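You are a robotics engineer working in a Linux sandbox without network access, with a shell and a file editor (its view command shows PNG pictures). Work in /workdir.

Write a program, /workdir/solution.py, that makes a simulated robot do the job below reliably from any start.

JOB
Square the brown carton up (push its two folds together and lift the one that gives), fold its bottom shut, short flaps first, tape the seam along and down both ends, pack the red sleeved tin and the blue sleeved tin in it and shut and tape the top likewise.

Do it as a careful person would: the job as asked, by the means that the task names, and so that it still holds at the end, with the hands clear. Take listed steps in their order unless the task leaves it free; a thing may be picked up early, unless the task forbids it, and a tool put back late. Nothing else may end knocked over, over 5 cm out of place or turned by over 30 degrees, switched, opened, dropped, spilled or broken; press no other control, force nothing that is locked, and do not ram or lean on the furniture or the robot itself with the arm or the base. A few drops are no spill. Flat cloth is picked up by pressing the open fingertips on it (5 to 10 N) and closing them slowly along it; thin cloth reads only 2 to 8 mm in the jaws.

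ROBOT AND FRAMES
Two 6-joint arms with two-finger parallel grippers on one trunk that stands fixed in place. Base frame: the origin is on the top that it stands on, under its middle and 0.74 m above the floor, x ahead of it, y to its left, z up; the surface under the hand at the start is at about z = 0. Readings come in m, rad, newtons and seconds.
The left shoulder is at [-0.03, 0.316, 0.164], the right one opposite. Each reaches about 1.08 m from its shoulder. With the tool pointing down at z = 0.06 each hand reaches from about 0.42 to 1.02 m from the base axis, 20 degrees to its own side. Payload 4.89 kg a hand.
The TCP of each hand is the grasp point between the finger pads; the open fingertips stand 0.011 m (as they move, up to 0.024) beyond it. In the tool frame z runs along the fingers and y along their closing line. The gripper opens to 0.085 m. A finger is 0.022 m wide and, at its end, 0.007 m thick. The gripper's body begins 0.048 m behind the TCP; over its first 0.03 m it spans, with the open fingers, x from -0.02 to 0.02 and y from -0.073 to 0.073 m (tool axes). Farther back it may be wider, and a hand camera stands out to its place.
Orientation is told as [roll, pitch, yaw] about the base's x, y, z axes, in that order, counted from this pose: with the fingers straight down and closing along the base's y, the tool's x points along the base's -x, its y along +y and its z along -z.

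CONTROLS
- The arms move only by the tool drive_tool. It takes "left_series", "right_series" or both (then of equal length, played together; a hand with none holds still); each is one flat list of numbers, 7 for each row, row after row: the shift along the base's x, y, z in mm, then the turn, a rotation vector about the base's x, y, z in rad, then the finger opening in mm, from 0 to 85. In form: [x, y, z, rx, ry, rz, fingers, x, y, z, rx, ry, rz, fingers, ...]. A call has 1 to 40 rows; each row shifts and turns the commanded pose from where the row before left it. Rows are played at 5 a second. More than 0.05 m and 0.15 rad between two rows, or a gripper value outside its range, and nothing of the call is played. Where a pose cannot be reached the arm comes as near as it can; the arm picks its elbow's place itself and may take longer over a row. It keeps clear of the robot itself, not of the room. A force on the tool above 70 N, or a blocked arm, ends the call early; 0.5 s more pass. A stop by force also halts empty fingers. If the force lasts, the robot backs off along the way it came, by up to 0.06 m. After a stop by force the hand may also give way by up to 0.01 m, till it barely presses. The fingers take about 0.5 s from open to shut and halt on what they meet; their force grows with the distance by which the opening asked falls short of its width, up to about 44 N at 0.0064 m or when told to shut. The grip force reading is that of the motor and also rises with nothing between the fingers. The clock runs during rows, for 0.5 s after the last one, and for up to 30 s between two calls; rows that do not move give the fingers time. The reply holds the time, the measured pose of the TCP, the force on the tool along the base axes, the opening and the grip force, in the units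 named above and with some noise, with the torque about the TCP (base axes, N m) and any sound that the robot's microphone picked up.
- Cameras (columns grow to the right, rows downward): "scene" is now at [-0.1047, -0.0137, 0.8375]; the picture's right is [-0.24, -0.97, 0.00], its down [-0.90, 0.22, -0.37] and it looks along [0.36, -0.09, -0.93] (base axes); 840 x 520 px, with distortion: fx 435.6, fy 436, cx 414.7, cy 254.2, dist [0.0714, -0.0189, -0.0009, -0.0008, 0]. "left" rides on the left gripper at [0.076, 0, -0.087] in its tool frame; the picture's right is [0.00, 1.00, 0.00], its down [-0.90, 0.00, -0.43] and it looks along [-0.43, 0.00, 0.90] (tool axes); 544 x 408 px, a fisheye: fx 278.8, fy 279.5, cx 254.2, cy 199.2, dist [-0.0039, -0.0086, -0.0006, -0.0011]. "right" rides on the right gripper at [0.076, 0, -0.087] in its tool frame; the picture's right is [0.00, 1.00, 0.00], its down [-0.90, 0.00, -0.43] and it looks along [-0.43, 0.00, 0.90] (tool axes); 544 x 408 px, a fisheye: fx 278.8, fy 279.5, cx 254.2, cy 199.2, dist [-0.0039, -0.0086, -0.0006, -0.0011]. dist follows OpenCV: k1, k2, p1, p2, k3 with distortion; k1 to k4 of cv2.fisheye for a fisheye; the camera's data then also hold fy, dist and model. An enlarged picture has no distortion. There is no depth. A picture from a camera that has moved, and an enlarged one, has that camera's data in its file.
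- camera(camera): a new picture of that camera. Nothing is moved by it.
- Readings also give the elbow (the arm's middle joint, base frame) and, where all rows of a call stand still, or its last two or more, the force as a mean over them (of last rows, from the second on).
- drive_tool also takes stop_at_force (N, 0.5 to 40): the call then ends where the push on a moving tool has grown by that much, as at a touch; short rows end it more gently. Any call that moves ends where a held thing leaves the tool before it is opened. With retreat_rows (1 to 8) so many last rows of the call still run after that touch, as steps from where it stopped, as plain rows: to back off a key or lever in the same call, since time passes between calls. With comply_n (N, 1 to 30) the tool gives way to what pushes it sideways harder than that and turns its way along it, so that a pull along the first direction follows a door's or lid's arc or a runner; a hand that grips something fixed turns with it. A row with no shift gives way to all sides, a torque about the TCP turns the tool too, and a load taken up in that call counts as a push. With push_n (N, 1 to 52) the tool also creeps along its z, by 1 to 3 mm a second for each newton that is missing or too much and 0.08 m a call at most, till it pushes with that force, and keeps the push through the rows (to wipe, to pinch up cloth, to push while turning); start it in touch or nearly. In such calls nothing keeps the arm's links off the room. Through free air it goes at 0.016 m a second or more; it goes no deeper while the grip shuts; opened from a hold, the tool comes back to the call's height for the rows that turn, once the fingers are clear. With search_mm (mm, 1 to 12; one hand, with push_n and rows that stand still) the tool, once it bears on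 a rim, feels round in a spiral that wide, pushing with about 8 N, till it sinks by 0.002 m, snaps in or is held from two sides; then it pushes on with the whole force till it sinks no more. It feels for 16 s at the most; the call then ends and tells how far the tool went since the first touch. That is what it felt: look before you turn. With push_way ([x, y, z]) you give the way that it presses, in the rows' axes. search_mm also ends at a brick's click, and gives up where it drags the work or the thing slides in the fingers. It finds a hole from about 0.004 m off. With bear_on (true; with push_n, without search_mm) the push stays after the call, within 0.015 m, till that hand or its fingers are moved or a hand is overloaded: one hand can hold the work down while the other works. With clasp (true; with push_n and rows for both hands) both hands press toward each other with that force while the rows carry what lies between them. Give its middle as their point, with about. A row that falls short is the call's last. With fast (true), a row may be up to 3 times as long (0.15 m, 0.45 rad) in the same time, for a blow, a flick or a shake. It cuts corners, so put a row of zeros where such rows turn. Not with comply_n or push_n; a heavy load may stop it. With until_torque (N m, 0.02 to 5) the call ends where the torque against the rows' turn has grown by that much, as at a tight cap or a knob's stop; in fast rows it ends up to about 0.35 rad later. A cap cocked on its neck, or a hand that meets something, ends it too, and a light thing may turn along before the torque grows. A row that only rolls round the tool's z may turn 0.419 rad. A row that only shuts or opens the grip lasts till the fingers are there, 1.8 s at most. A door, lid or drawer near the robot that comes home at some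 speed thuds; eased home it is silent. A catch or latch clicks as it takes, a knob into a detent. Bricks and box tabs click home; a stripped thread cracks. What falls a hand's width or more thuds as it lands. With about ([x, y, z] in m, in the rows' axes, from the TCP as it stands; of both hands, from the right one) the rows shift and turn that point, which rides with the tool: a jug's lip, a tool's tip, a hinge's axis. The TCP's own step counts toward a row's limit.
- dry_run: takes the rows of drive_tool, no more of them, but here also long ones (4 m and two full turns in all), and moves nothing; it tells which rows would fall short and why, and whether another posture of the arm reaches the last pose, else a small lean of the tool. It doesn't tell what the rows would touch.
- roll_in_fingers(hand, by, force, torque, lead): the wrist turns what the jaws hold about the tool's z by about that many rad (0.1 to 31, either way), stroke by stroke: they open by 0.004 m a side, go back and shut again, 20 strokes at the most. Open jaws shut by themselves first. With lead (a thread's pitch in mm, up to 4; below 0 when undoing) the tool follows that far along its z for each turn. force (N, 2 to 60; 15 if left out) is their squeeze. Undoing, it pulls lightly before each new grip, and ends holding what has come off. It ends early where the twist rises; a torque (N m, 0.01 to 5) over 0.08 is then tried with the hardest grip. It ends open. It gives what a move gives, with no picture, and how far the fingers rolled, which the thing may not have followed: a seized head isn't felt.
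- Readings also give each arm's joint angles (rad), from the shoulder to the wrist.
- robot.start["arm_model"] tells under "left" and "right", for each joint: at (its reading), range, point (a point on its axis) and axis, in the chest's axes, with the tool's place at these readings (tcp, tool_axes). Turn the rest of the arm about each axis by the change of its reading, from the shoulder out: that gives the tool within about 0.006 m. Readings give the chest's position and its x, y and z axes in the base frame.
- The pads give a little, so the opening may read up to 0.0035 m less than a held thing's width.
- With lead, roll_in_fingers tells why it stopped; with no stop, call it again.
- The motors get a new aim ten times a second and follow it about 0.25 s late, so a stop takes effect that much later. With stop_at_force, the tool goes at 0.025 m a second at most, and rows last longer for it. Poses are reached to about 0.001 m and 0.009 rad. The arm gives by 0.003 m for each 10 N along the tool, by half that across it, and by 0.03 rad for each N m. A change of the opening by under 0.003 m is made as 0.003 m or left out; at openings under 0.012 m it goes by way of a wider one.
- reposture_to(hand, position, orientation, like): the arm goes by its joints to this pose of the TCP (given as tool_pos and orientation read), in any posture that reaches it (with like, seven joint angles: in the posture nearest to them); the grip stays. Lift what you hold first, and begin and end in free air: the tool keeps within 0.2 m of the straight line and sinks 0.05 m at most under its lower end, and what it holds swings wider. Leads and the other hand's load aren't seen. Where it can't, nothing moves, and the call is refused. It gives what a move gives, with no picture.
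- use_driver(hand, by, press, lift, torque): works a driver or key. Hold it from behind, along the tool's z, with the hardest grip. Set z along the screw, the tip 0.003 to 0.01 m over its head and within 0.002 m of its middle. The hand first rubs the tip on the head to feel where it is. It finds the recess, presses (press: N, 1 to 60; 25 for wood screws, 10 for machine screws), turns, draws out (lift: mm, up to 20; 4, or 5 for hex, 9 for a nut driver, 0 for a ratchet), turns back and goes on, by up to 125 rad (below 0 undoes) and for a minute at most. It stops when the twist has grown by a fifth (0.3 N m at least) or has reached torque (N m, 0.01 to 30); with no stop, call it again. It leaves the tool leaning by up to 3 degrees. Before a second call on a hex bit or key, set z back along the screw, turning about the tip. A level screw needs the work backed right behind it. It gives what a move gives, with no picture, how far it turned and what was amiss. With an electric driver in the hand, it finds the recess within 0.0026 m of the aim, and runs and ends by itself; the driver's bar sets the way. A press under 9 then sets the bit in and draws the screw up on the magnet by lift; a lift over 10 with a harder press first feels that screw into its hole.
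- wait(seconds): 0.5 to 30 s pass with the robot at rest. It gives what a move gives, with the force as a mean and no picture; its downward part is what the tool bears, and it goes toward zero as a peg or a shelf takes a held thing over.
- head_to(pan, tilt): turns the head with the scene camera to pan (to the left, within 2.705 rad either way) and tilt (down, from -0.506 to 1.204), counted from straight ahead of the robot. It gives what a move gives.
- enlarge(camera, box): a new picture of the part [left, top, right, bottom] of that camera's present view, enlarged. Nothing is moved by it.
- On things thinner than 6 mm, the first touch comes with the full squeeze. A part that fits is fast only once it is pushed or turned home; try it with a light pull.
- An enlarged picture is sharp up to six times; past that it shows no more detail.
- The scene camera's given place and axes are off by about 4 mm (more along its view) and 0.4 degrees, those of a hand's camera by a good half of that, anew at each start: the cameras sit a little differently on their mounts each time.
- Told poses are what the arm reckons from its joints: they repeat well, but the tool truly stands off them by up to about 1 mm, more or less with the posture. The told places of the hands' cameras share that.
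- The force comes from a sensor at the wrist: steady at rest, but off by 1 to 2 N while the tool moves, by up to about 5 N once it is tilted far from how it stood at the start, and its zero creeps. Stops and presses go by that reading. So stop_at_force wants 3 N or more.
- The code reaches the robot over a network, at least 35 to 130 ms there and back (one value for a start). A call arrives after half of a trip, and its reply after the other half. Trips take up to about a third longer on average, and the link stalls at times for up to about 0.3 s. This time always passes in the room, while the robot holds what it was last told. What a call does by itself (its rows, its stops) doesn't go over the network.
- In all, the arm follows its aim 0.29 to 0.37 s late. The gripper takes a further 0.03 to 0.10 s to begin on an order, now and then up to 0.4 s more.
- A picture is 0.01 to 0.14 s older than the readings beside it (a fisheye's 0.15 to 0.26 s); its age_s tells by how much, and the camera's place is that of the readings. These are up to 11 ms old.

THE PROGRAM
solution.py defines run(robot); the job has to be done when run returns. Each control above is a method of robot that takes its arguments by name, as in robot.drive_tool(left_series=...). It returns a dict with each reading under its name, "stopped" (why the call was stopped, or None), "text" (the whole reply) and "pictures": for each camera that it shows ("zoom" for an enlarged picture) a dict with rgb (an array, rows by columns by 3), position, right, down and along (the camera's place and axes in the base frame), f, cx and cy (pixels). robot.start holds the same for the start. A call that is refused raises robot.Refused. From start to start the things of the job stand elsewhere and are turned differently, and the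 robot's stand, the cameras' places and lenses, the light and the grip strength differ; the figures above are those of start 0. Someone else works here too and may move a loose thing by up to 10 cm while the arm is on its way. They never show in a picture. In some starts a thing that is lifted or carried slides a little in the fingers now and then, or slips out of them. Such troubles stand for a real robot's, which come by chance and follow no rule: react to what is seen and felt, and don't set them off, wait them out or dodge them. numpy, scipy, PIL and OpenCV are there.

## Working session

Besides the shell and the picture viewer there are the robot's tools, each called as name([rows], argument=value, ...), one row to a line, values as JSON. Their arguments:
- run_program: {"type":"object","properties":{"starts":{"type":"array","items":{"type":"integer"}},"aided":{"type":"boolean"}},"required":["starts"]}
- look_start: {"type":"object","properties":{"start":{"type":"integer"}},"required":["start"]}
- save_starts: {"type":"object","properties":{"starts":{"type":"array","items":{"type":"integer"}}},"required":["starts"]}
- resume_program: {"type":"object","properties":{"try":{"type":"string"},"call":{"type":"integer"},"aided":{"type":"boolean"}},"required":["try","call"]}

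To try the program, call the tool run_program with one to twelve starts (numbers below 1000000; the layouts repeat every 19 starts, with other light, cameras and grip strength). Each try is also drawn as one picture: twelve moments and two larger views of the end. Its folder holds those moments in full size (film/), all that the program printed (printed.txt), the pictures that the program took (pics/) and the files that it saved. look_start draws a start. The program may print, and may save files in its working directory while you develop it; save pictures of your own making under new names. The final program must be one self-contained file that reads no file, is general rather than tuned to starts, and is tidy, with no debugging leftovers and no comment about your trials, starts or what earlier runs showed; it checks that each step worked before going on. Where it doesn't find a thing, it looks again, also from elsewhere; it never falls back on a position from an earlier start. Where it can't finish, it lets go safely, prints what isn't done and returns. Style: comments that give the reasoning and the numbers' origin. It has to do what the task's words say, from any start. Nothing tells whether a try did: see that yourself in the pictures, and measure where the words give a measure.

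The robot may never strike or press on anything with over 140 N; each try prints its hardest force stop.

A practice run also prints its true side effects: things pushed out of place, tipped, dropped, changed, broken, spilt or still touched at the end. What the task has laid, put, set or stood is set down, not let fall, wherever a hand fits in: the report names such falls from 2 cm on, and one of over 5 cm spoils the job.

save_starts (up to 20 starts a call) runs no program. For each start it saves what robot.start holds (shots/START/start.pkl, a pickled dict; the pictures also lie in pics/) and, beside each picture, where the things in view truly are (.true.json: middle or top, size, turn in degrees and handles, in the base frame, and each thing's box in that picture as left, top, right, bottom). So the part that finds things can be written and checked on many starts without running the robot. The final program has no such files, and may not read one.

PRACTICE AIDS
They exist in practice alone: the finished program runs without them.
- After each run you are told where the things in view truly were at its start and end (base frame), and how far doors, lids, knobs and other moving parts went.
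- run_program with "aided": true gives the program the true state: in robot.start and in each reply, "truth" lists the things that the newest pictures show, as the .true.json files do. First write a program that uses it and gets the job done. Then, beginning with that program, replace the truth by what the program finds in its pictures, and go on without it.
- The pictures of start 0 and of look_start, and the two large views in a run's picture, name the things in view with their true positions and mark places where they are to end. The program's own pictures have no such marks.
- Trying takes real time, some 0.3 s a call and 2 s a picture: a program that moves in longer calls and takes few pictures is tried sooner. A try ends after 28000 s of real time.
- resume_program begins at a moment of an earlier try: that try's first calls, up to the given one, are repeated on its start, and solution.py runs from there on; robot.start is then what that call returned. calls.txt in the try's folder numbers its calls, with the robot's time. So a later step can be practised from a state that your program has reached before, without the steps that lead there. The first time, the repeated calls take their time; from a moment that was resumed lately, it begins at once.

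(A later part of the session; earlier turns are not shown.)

run_program(starts=[16], aided=true)

```text
start 16: the program crashed; ended at 10 s after 7 calls; force stops 0; side effects: none; picture: runs/034_start16/film.png
truly, at the start (base frame, m): brown carton middle [0.25, -0.112, 0.002], turned -103.0 degrees; red sleeved tin middle [0.162, 0.115, 0.021], turned -26.0 degrees; brown carton inside top [0.207, -0.102, 0.079], turned -103.0 degrees; blue sleeved tin middle [0.388, 0.12, 0.021], turned 171.0 degrees; round pie tin middle [0.62, 0.28, 0.023], turned -90.0 degrees; round pie tin middle [0.615, 0.155, 0.023], turned -90.0 degrees; leaflet middle [0.593, -0.146, 0.133], turned -92.0 degrees; end handle middle [0.425, 0.257, 0.009], turned -90.0 degrees; end handle middle [0.425, 0.332, 0.009], turned -90.0 degrees; tack pin middle [0.324, 0.3, 0.025], turned -90.0 degrees; thumb nut middle [0.324, 0.245, 0.018], turned -90.0 degrees; tack pin middle [0.324, 0.345, 0.025], turned -90.0 degrees; tack pin middle [0.281, 0.3, 0.025], turned -90.0 degrees; thumb nut middle [0.281, 0.245, 0.018], turned -90.0 degrees; tack pin middle [0.281, 0.345, 0.025], turned -90.0 degrees; tack pin middle [0.238, 0.3, 0.025], turned -90.0 degrees
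truly, at the end (base frame, m): brown carton middle [0.25, -0.112, 0.002], turned -103.0 degrees; red sleeved tin middle [0.162, 0.115, 0.021], turned -26.0 degrees; brown carton inside top [0.207, -0.102, 0.079], turned -103.0 degrees; blue sleeved tin middle [0.388, 0.12, 0.021], turned 171.0 degrees
layout 16
== step: find the things
1 survey:982/rise:1322 t=2 |l p[557,241,420] F[0.3,0.0,-0.5] M[0.0,0.02,-0.04] w85.2 |r p[615,-292,420] F[0.1,-0.1,-0.7] M[0.0,0.02,-0.02] w85.2
2 rise:1322/fold_back:521 t=4 |r p[290,-385,502] F[-0.4,-0.6,0.0] M[0.14,-0.1,0.03] w85.2
3 rise:1322/fold_back:521 t=7 |l p[290,385,502] F[0.7,0.3,-0.1] M[0.02,0.01,0.07] w85.2
{'carton': array([   0.25 ,   -0.112, -103.   ]), 'red tin': array([ 0.162,  0.115, 64.   ]), 'blue tin': array([  0.388,   0.12 , -99.   ])}
== step: plan
Traceback (most recent call last):
  File "solution.py", line 1358, in run
    print('== step:',what); step()
                            ~~~~^^
  File "solution.py", line 1033, in choose_sites
    self.taping_site, self.taping_grip, self.gun_spot = self.plan.taping_site(self.places["gun"])
                                                                              ~~~~~~~~~~~^^^^^^^
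KeyError: 'gun'
```

```bash
cd /workdir; python dev/mont.py last 2 760
```

```text
/workdir/runs/034_start16 2
```

View /workdir/v/a.png

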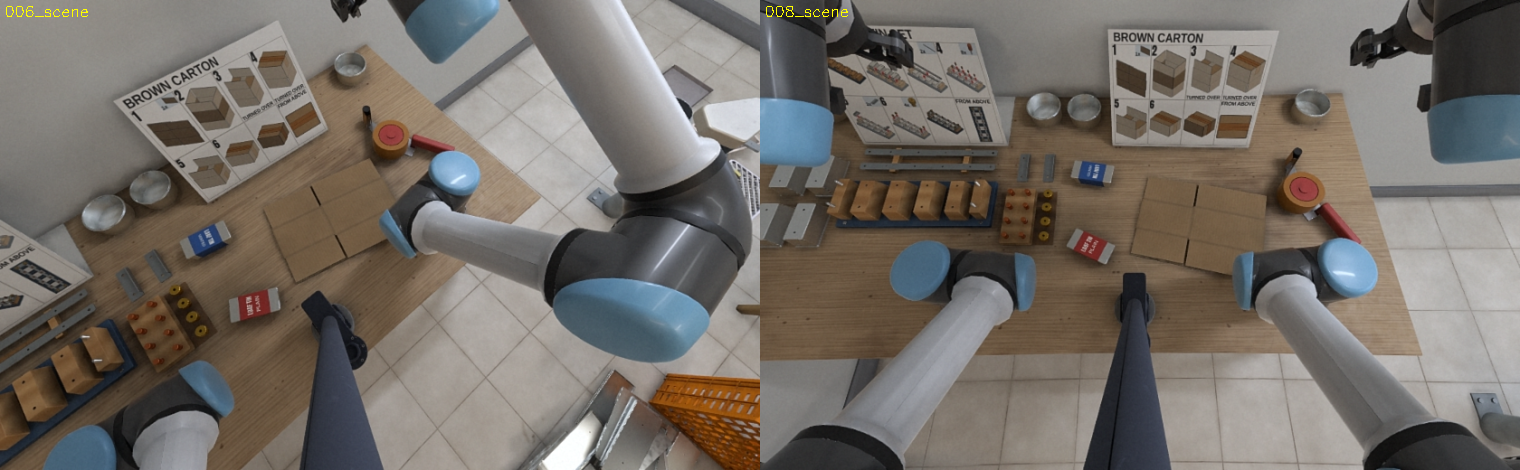

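```bash
cd /workdir; cat > /tmp/body.py <<'E'
def run(robot):
    job=Job(Spy(robot)); e=job.eyes; job.cell.robot.cell=None
    e.rise()
    robot=job.cell.robot
    robot.head_to(pan=-0.15 if e.dy>-0.3 else -0.6,tilt=1.2); e.scene=e.look()
    e.zoom(np.array([0.27,e.dy-0.13,0]),0.26); e.zoom(np.array([0.27,e.dy-0.55,0]),0.22)
E
python dev/build.py stub /tmp/body.py
```

```text
(no output)
```

run_program(starts=[19,20,21,22,23,24,25], aided=true)

```text
start 19: the program ran to its end; ended at 9 s after 7 calls; force stops 0; side effects: none; picture: runs/035_start19/film.png
truly, at the start (base frame, m): brown carton middle [0.188, -0.232, 0.002], turned -116.0 degrees; red sleeved tin middle [0.139, 0.017, 0.021], turned -73.0 degrees; brown carton inside top [0.148, -0.212, 0.079], turned -116.0 degrees; blue sleeved tin middle [0.326, 0.025, 0.021], turned -56.0 degrees; round pie tin middle [0.565, 0.055, 0.023], turned -90.0 degrees; leaflet middle [0.551, -0.326, 0.133], turned -90.0 degrees; round pie tin middle [0.57, -0.65, 0.023], turned -90.0 degrees; red tape gun middle [0.21, -0.597, 0.029], turned -13.0 degrees; end handle middle [0.375, 0.157, 0.009], turned -90.0 degrees; round pie tin middle [0.57, 0.18, 0.023], turned -90.0 degrees; brown carton left top flap middle [0.276, -0.247, 0.008], turned to 0.0 degrees (shut 90.0, open 0.0); thumb nut middle [0.274, 0.145, 0.018], turned -90.0 degrees; brown carton front top flap middle [0.268, -0.271, 0.002], turned to 0.0 degrees (shut 90.0, open 0.0); brown carton left wall middle [0.199, -0.209, 0.008], turned to 2.0 degrees (shut 90.0, open 0.0); thumb nut middle [0.231, 0.145, 0.018], turned -90.0 degrees; tack pin middle [0.274, 0.2, 0.025], turned -90.0 degrees
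truly, at the end (base frame, m): brown carton middle [0.188, -0.232, 0.002], turned -116.0 degrees; red sleeved tin middle [0.139, 0.017, 0.021], turned -73.0 degrees; brown carton inside top [0.148, -0.212, 0.079], turned -116.0 degrees; blue sleeved tin middle [0.326, 0.025, 0.021], turned -56.0 degrees
truly, parts that move: brown carton left top flap turns from 90 (shut) to 0 (open) degrees: 0 at the start, 0 to 0 on the way, 0 at the end; brown carton front top flap turns from 90 (shut) to 0 (open) degrees: 0 at the start, 0 to 0 on the way, 0 at the end; brown carton left wall turns from 90 (shut) to 0 (open) degrees: 2 at the start, 2 to 2 on the way, 2 at the end
layout 14

start 20: the program ran to its end; ended at 10 s after 7 calls; force stops 0; side effects: none; picture: runs/035_start20/film.png
truly, at the start (base frame, m): brown carton middle [0.305, 0.1, 0.002], turned -83.0 degrees; red sleeved tin middle [0.218, 0.287, 0.021], turned -137.0 degrees; brown carton inside top [0.261, 0.094, 0.079], turned -83.0 degrees; blue sleeved tin middle [0.439, 0.297, 0.021], turned -126.0 degrees; leaflet middle [0.578, -0.007, 0.133], turned -95.0 degrees; brown carton back top flap middle [0.411, -0.038, 0.011], turned to 0.0 degrees (shut 90.0, open 0.0); brown carton front top flap middle [0.393, 0.111, 0.002], turned to 0.0 degrees (shut 90.0, open 0.0); brown carton left top flap middle [0.386, 0.135, 0.008], turned to 0.0 degrees (shut 90.0, open 0.0); brown carton back wall middle [0.323, -0.049, 0.011], turned to 178.0 degrees (shut 90.0, open 0.0); brown carton left wall middle [0.302, 0.125, 0.008], turned to 2.0 degrees (shut 90.0, open 0.0); flat strap middle [0.418, 0.75, 0.015], turned -90.0 degrees; brown carton back bottom flap middle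 [0.235, -0.06, 0.011], turned to 0.0 degrees (shut 90.0, open 0.0); flat strap middle [0.466, 0.75, 0.015], turned -90.0 degrees; brown carton front bottom flap middle [0.217, 0.089, 0.002], turned to 0.0 degrees (shut 90.0, open 0.0); brown carton left bottom flap middle [0.218, 0.114, 0.008], turned to 0.0 degrees (shut 90.0, open 0.0); leaflet middle [0.597, 0.75, 0.133], turned -90.0 degrees
truly, at the end (base frame, m): brown carton middle [0.305, 0.1, 0.002], turned -83.0 degrees; red sleeved tin middle [0.218, 0.287, 0.021], turned -137.0 degrees; brown carton inside top [0.261, 0.094, 0.079], turned -83.0 degrees; blue sleeved tin middle [0.439, 0.297, 0.021], turned -126.0 degrees
truly, parts that move: brown carton back top flap turns from 90 (shut) to 0 (open) degrees: 0 at the start, 0 to 0 on the way, 0 at the end; brown carton front top flap turns from 90 (shut) to 0 (open) degrees: 0 at the start, 0 to 0 on the way, 0 at the end; brown carton left top flap turns from 90 (shut) to 0 (open) degrees: 0 at the start, 0 to 0 on the way, 0 at the end; brown carton back wall turns from 90 (shut) to 0 (open) degrees: 178 at the start, 178 to 178 on the way, 178 at the end; brown carton left wall turns from 90 (shut) to 0 (open) degrees: 2 at the start, 2 to 2 on the way, 2 at the end; brown carton back bottom flap turns from 90 (shut) to 0 (open) degrees: 0 at the start, 0 to 0 on the way, 0 at the end; brown carton front bottom flap turns from 90 (shut) to 0 (open) degrees: 0 at the start, 0 to 0 on the way, 0 at the end; brown carton left bottom flap turns from 90 (shut) to 0 (open) degrees: 0 at the start, 0 to 0 on the way, 0 at the end
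layout 1

start 21: the program ran to its end; ended at 10 s after 7 calls; force stops 0; side effects: none; picture: runs/035_start21/film.png
truly, at the start (base frame, m): red sleeved tin middle [0.213, -0.409, 0.021], turned -15.0 degrees; brown carton inside top [0.135, -0.673, 0.079], turned -44.0 degrees; blue sleeved tin middle [0.483, -0.457, 0.021], turned -83.0 degrees; leaflet middle [0.597, 0.05, 0.133], turned -90.0 degrees; flat strap middle [0.466, 0.05, 0.015], turned -90.0 degrees; brown carton back bottom flap middle [0.212, -0.809, 0.011], turned to 0.0 degrees (shut 90.0, open 0.0); flat strap middle [0.418, 0.05, 0.015], turned -90.0 degrees; brown carton front bottom flap middle [0.104, -0.704, 0.002], turned to 0.0 degrees (shut 90.0, open 0.0); brown carton left bottom flap middle [0.089, -0.684, 0.008], turned to 0.0 degrees (shut 90.0, open 0.0); brown carton back wall middle [0.274, -0.745, 0.011], turned to 178.0 degrees (shut 90.0, open 0.0); brown carton left wall middle [0.148, -0.623, 0.008], turned to 2.0 degrees (shut 90.0, open 0.0); red tape gun middle [0.268, -0.961, 0.029], turned 17.0 degrees; end handle middle [0.425, -0.218, 0.009], turned -90.0 degrees; tack pin middle [0.324, -0.205, 0.025], turned -90.0 degrees; brown carton back top flap middle [0.336, -0.682, 0.011], turned to 0.0 degrees (shut 90.0, open 0.0); brown carton front top flap middle [0.228, -0.577, 0.002], turned to 0.0 degrees (shut 90.0, open 0.0)
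truly, at the end (base frame, m): brown carton middle [0.166, -0.641, 0.002], turned -44.0 degrees; red sleeved tin middle [0.213, -0.409, 0.021], turned -15.0 degrees; brown carton inside top [0.135, -0.673, 0.079], turned -44.0 degrees; blue sleeved tin middle [0.483, -0.457, 0.021], turned -83.0 degrees
truly, parts that move: brown carton back bottom flap turns from 90 (shut) to 0 (open) degrees: 0 at the start, 0 to 0 on the way, 0 at the end; brown carton front bottom flap turns from 90 (shut) to 0 (open) degrees: 0 at the start, 0 to 0 on the way, 0 at the end; brown carton left bottom flap turns from 90 (shut) to 0 (open) degrees: 0 at the start, 0 to 0 on the way, 0 at the end; brown carton back wall turns from 90 (shut) to 0 (open) degrees: 178 at the start, 178 to 178 on the way, 178 at the end; brown carton left wall turns from 90 (shut) to 0 (open) degrees: 2 at the start, 2 to 2 on the way, 2 at the end; brown carton back top flap turns from 90 (shut) to 0 (open) degrees: 0 at the start, 0 to 0 on the way, 0 at the end; brown carton front top flap turns from 90 (shut) to 0 (open) degrees: 0 at the start, 0 to 0 on the way, 0 at the end
layout 2

start 22: the program ran to its end; ended at 8 s after 7 calls; force stops 0; side effects: none; picture: runs/035_start22/film.png
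truly, at the start (base frame, m): brown carton middle [0.202, -0.074, 0.002], turned -111.0 degrees; red sleeved tin middle [0.172, 0.115, 0.021], turned 73.0 degrees; brown carton inside top [0.16, -0.058, 0.079], turned -111.0 degrees; blue sleeved tin middle [0.394, 0.057, 0.021], turned -152.0 degrees; leaflet middle [0.596, -0.189, 0.133], turned -88.0 degrees; round pie tin middle [0.62, 0.28, 0.023], turned -90.0 degrees; round pie tin middle [0.615, 0.155, 0.023], turned -90.0 degrees; end handle middle [0.425, 0.257, 0.009], turned -90.0 degrees; end handle middle [0.425, 0.332, 0.009], turned -90.0 degrees; tack pin middle [0.324, 0.3, 0.025], turned -90.0 degrees; thumb nut middle [0.324, 0.245, 0.018], turned -90.0 degrees; tack pin middle [0.324, 0.345, 0.025], turned -90.0 degrees; round pie tin middle [0.62, -0.55, 0.023], turned -90.0 degrees; tack pin middle [0.281, 0.3, 0.025], turned -90.0 degrees; thumb nut middle [0.281, 0.245, 0.018], turned -90.0 degrees; tack pin middle [0.281, 0.345, 0.025], turned -90.0 degrees
truly, at the end (base frame, m): brown carton middle [0.202, -0.074, 0.002], turned -111.0 degrees; red sleeved tin middle [0.172, 0.115, 0.021], turned 73.0 degrees; brown carton inside top [0.16, -0.058, 0.079], turned -111.0 degrees; blue sleeved tin middle [0.394, 0.057, 0.021], turned -152.0 degrees
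layout 16

start 23: the program ran to its end; ended at 9 s after 7 calls; force stops 0; side effects: none; picture: runs/035_start23/film.png
truly, at the start (base frame, m): brown carton middle [0.212, -0.233, 0.002], turned -58.0 degrees; red sleeved tin middle [0.155, -0.039, 0.021], turned 139.0 degrees; brown carton inside top [0.174, -0.257, 0.079], turned -58.0 degrees; blue sleeved tin middle [0.411, -0.003, 0.021], turned -76.0 degrees; round pie tin middle [0.615, 0.005, 0.023], turned -90.0 degrees; end handle middle [0.425, 0.107, 0.009], turned -90.0 degrees; thumb nut middle [0.324, 0.095, 0.018], turned -90.0 degrees; leaflet middle [0.572, -0.31, 0.133], turned -89.0 degrees; brown carton left top flap middle [0.271, -0.167, 0.008], turned to 0.0 degrees (shut 90.0, open 0.0); brown carton front top flap middle [0.287, -0.187, 0.002], turned to 0.0 degrees (shut 90.0, open 0.0); thumb nut middle [0.281, 0.095, 0.018], turned -90.0 degrees; tack pin middle [0.324, 0.15, 0.025], turned -90.0 degrees; round pie tin middle [0.62, 0.13, 0.023], turned -90.0 degrees; end handle middle [0.425, 0.182, 0.009], turned -90.0 degrees; tack pin middle [0.281, 0.15, 0.025], turned -90.0 degrees; thumb nut middle [0.238, 0.095, 0.018], turned -90.0 degrees
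truly, at the end (base frame, m): brown carton middle [0.212, -0.233, 0.002], turned -58.0 degrees; red sleeved tin middle [0.155, -0.039, 0.021], turned 139.0 degrees; brown carton inside top [0.174, -0.257, 0.079], turned -58.0 degrees; blue sleeved tin middle [0.411, -0.003, 0.021], turned -76.0 degrees
truly, parts that move: brown carton left top flap turns from 90 (shut) to 0 (open) degrees: 0 at the start, 0 to 0 on the way, 0 at the end; brown carton front top flap turns from 90 (shut) to 0 (open) degrees: 0 at the start, 0 to 0 on the way, 0 at the end
layout 5

start 24: the program ran to its end; ended at 9 s after 7 calls; force stops 0; side effects: none; picture: runs/035_start24/film.png
truly, at the start (base frame, m): brown carton middle [0.309, -0.267, 0.002], turned -92.0 degrees; red sleeved tin middle [0.299, -0.048, 0.021], turned 4.0 degrees; brown carton inside top [0.265, -0.265, 0.079], turned -92.0 degrees; blue sleeved tin middle [0.429, 0.0, 0.021], turned -70.0 degrees; round pie tin middle [0.615, 0.005, 0.023], turned -90.0 degrees; red tape gun middle [0.229, -0.578, 0.029], turned -5.0 degrees; brown carton back wall middle [0.303, -0.417, 0.011], turned to 178.0 degrees (shut 90.0, open 0.0); leaflet middle [0.532, -0.359, 0.133], turned -91.0 degrees; brown carton back top flap middle [0.392, -0.42, 0.011], turned to 0.0 degrees (shut 90.0, open 0.0); brown carton left top flap middle [0.395, -0.245, 0.008], turned to 0.0 degrees (shut 90.0, open 0.0); brown carton back bottom flap middle [0.214, -0.413, 0.011], turned to 0.0 degrees (shut 90.0, open 0.0); round pie tin middle [0.62, 0.13, 0.023], turned -90.0 degrees; brown carton front top flap middle [0.398, -0.271, 0.002], turned to 0.0 degrees (shut 90.0, open 0.0); end handle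 middle [0.425, 0.107, 0.009], turned -90.0 degrees; brown carton left wall middle [0.31, -0.242, 0.008], turned to 2.0 degrees (shut 90.0, open 0.0); thumb nut middle [0.324, 0.095, 0.018], turned -90.0 degrees
truly, at the end (base frame, m): brown carton middle [0.309, -0.267, 0.002], turned -92.0 degrees; red sleeved tin middle [0.299, -0.048, 0.021], turned 4.0 degrees; brown carton inside top [0.265, -0.265, 0.079], turned -92.0 degrees; blue sleeved tin middle [0.429, 0.0, 0.021], turned -70.0 degrees
truly, parts that move: brown carton back wall turns from 90 (shut) to 0 (open) degrees: 178 at the start, 178 to 178 on the way, 178 at the end; brown carton back top flap turns from 90 (shut) to 0 (open) degrees: 0 at the start, 0 to 0 on the way, 0 at the end; brown carton left top flap turns from 90 (shut) to 0 (open) degrees: 0 at the start, 0 to 0 on the way, 0 at the end; brown carton back bottom flap turns from 90 (shut) to 0 (open) degrees: 0 at the start, 0 to 0 on the way, 0 at the end; brown carton front top flap turns from 90 (shut) to 0 (open) degrees: 0 at the start, 0 to 0 on the way, 0 at the end; brown carton left wall turns from 90 (shut) to 0 (open) degrees: 2 at the start, 2 to 2 on the way, 2 at the end
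layout 11

start 25: the program ran to its end; ended at 10 s after 7 calls; force stops 0; side effects: none; picture: runs/035_start25/film.png
truly, at the start (base frame, m): brown carton middle [0.086, -0.244, 0.002], turned -7.0 degrees; red sleeved tin middle [0.2, -0.065, 0.021], turned 18.0 degrees; brown carton inside top [0.081, -0.289, 0.079], turned -7.0 degrees; blue sleeved tin middle [0.432, -0.045, 0.021], turned 35.0 degrees; round pie tin middle [0.565, -0.045, 0.023], turned -90.0 degrees; leaflet middle [0.54, -0.412, 0.133], turned -88.0 degrees; round pie tin middle [0.57, -0.75, 0.023], turned -90.0 degrees; round pie tin middle [0.57, 0.08, 0.023], turned -90.0 degrees; red tape gun middle [0.193, -0.611, 0.029], turned 26.0 degrees; end handle middle [0.375, 0.057, 0.009], turned -90.0 degrees; brown carton right top flap middle [0.27, -0.18, 0.004], turned to -0.0 degrees (shut 90.0, open 0.0); end handle middle [0.375, 0.132, 0.009], turned -90.0 degrees; thumb nut middle [0.274, 0.045, 0.018], turned -90.0 degrees; brown carton back top flap middle [0.245, -0.173, 0.011], turned to 0.0 degrees (shut 90.0, open 0.0); tack pin middle [0.274, 0.1, 0.025], turned -90.0 degrees; brown carton right wall middle [0.26, -0.264, 0.004], turned to 2.0 degrees (shut 90.0, open 0.0)
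truly, at the end (base frame, m): brown carton middle [0.086, -0.244, 0.002], turned -7.0 degrees; red sleeved tin middle [0.2, -0.065, 0.021], turned 18.0 degrees; blue sleeved tin middle [0.432, -0.045, 0.021], turned 35.0 degrees
truly, parts that move: brown carton right top flap turns from 90 (shut) to 0 (open) degrees: -0 at the start, -0 to -0 on the way, -0 at the end; brown carton back top flap turns from 90 (shut) to 0 (open) degrees: 0 at the start, 0 to 0 on the way, 0 at the end; brown carton right wall turns from 90 (shut) to 0 (open) degrees: 2 at the start, 2 to 2 on the way, 2 at the end
layout 14
```

```bash
cd /workdir; ls runs/035_start25/ runs/035_start25/pics; cat runs/035_start25/pics/*zoom.json | head -c 700; python - <<'E'
import cv2,glob,numpy as np
ims=[]
for r in('035_start25','035_start21'):
    fs=sorted(f for f in glob.glob(f'runs/{r}/pics/*.png') if '000_' not in f); print([cv2.imread(f).shape for f in fs])
    ims.append(np.hstack([cv2.resize(cv2.imread(f),(int(cv2.imread(f).shape[1]*440/cv2.imread(f).shape[0]),440)) for f in fs]))
w=min(i.shape[1] for i in ims); cv2.imwrite('v/a.png',np.vstack([i[:,:w] for i in ims]))
E
```

```text
runs/035_start25/:
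calls.txt
film
film.png
pics
printed.txt
solution.py
truth.jsonl

runs/035_start25/pics:
000_left.json
000_left.png
000_right.json
000_right.png
000_scene.json
000_scene.png
006_scene.json
006_scene.png
007_zoom.json
007_zoom.png
008_zoom.json
008_zoom.png
{"position": [-0.1043, -0.0083, 0.837], "right": [-0.1484, -0.9889, 0.0], "down": [-0.9219, 0.1383, -0.3618], "along": [0.3578, -0.0537, -0.9323], "f": 922.9, "cx": 404.8, "cy": 312.1, "age_s": 0.028}{"position": [-0.1043, -0.0083, 0.837], "right": [-0.1484, -0.9889, 0.0], "down": [-0.9219, 0.1383, -0.3618], "along": [0.3578, -0.0537, -0.9323], "f": 1125.8, "cx": -81.6, "cy": 390.6, "age_s": 0.025}[(520, 840, 3), (519, 840, 3), (519, 840, 3)]
[(520, 840, 3), (519, 840, 3), (519, 840, 3)]
```

View /workdir/v/a.png

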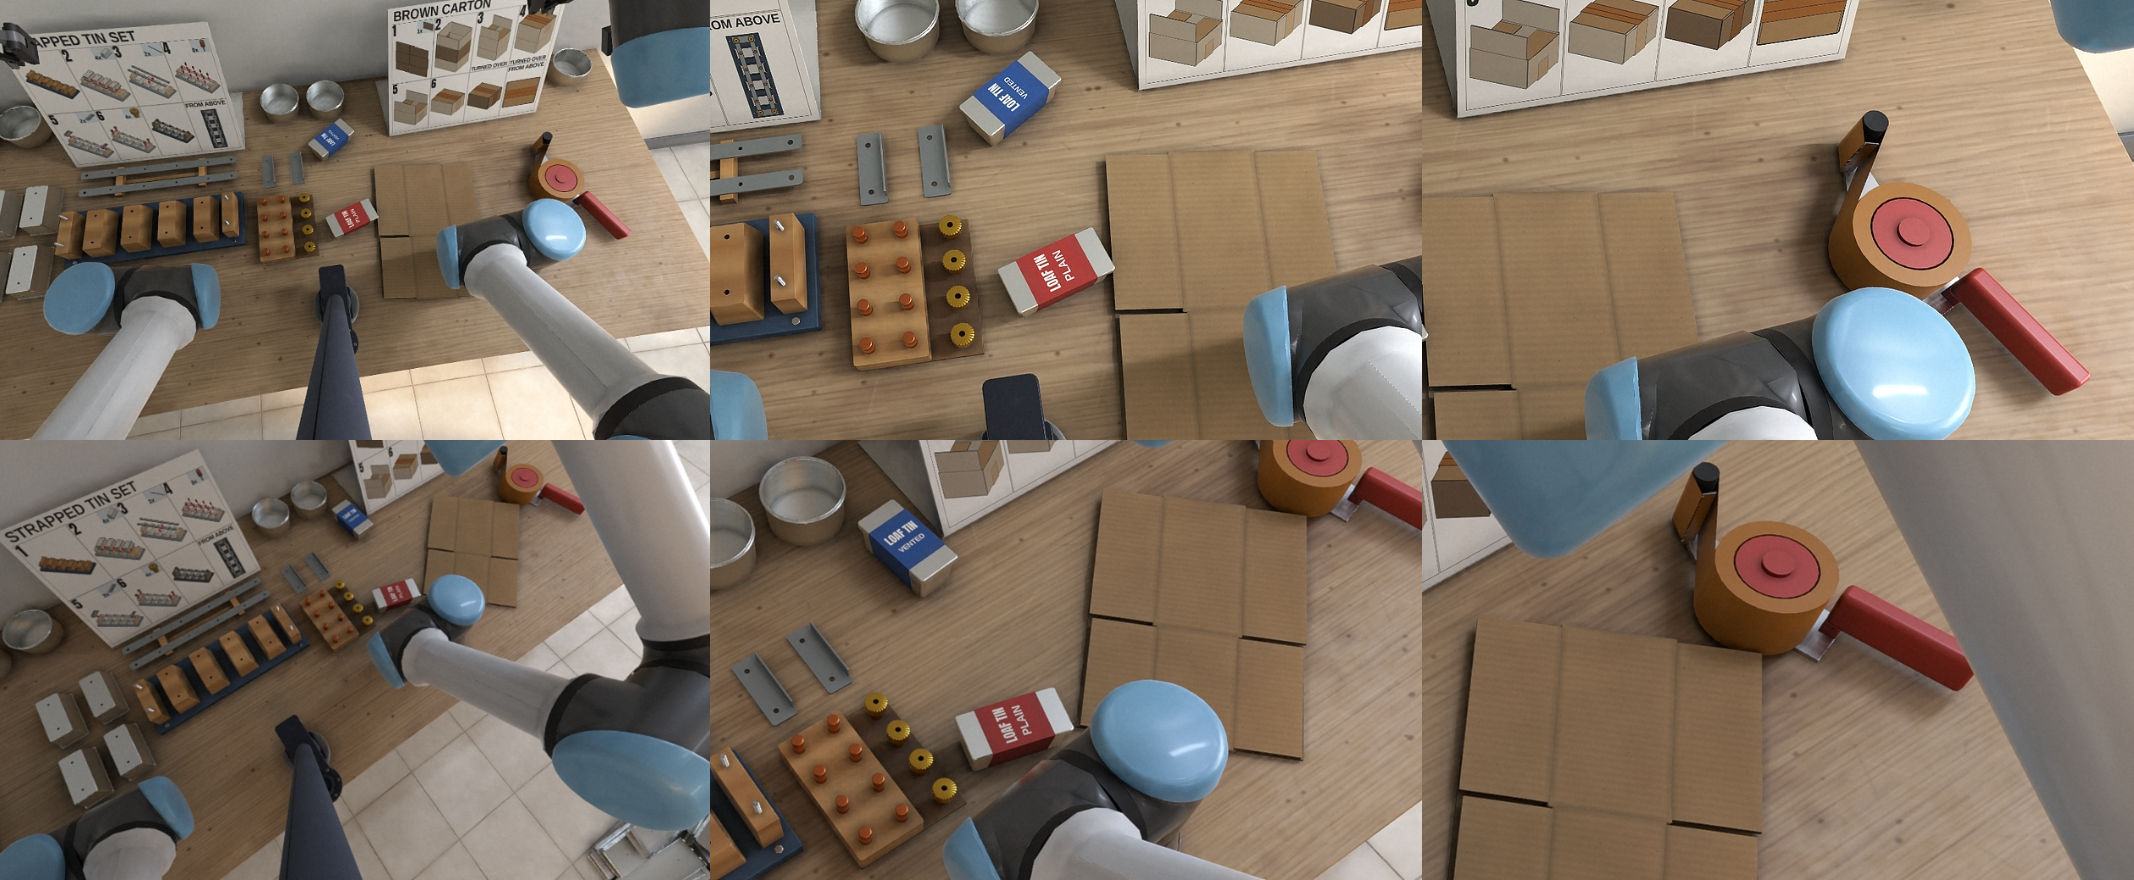

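```bash
cd /workdir; cat > /tmp/p1.py <<'E'
import sys,glob; sys.path.insert(0,'/workdir/dev')
from xlib import *
rows=[]
for r in sorted(glob.glob('/workdir/runs/035*'))[:7]:
    P=loadpic(r+'/pics/006_scene.png')
    xs=np.arange(0.75,-0.15,-0.003); ys=np.arange(0.55,-0.9,-0.003); XX,YY=np.meshgrid(xs,ys,indexing='ij')
    uv=project(P,np.stack([XX,YY,0*XX],-1)).astype(np.float32); im=cv2.remap(P['rgb'],uv[...,0],uv[...,1],cv2.INTER_LINEAR)
    L=np.log(cv2.GaussianBlur(im.astype(np.float32),(0,0),1.0)+8)
    a=L[...,0]-L[...,1]; b=L[...,2]-L[...,1]; l=L[...,1]
    m=(b<-0.12)&(a>0.08)&(XX>0.1)&(XX<0.5); a0,b0,l0=np.median(a[m]),np.median(b[m]),np.median(l[m]); print(r[-7:],a0,b0,np.exp(l0))
    ch=np.stack([128+(b-b0)*400,128+(l-l0)*0,128+(a-a0)*600],-1).clip(0,255).astype(np.uint8)
    g=np.hypot(cv2.Sobel(l,-1,1,0),cv2.Sobel(l,-1,0,1))/8
    rows.append(np.hstack([im[...,::-1],ch,cv2.cvtColor((g*2500).clip(0,255).astype(np.uint8),cv2.COLOR_GRAY2BGR)]))
cv2.imwrite('/workdir/v/a.png',np.vstack([rows[i] for i in(0,1,3,4,6)]))
E
python /tmp/p1.py
```

```text
start19 0.15475082 -0.17560148 93.290955
start20 0.21349192 -0.22483873 99.73043
start21 0.19887495 -0.24544573 85.246544
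start22 0.28993893 -0.2898631 95.19725
start23 0.21711063 -0.2640586 125.850174
start24 0.19456244 -0.27050948 96.232635
start25 0.1698463 -0.23052597 109.38416
```

View /workdir/v/a.png

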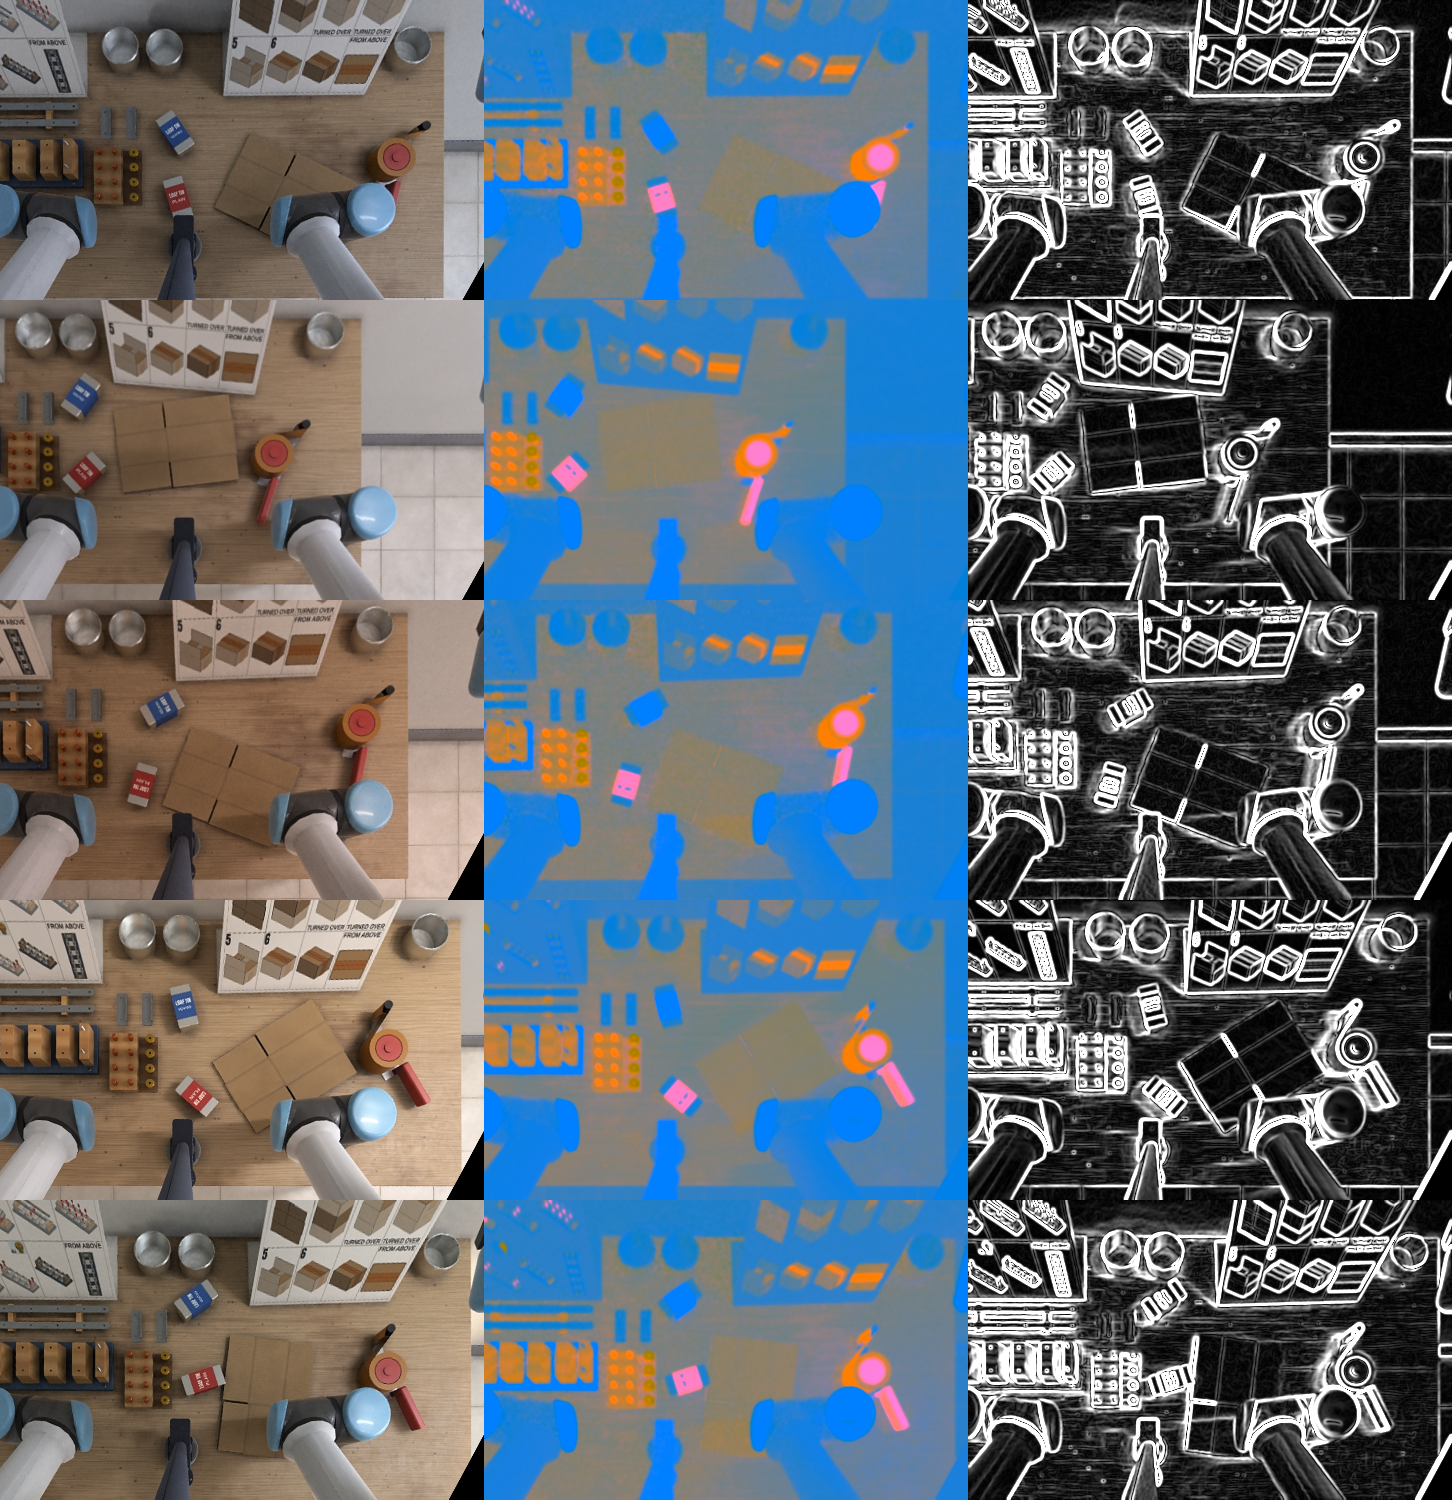

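```bash
cd /workdir; cat > /tmp/p2.py <<'E'
import sys,glob,json; sys.path.insert(0,'/workdir/dev')
from xlib import *
def tr(r):
    T_={}
    for l in open(r+'/truth.jsonl'):
        for t in json.loads(l)['truth']: T_[t['name']]=t
    return T_
r='/workdir/runs/035_start20'; t=tr(r); print(list(t)); P1=loadpic(r+'/pics/007_zoom.png'); P2=loadpic(r+'/pics/008_zoom.png')
def G(n,z,d=0): c=t[n]; return T([*c['centre'][:2],z],rot(Z,rad(c['yaw']+d)))
a=rect(P1,G('red sleeved tin',0.042,90),-0.08,0.08,-0.06,0.06,0.0004,0.02,0.8)
b=rect(P1,G('blue sleeved tin',0.042,90),-0.08,0.08,-0.06,0.06,0.0004,0.02,0.8)
g=T([0.229,-0.25,0],rot(Z,rad(-18)))
c=rect(P2,g@T([0,0,0.054]),-0.18,0.18,-0.09,0.09,0.0004,0.02,0.8)
d=rect(P1,G('brown carton',0.009),-0.14,0.28,-0.15,0.15,0.0007,0.05,0.8)
im=np.zeros((760,1500,3),np.uint8)
for x,(i,j) in((a,(0,0)),(b,(0,410)),(c,(305,0)),(d,(0,900))): im[i:i+x.shape[0],j:j+x.shape[1]]=x[:760-i,:1500-j]
cv2.imwrite('/workdir/v/a.png',im)
E
python /tmp/p2.py
```

```text
['brown carton', 'red sleeved tin', 'brown carton inside', 'blue sleeved tin']
```

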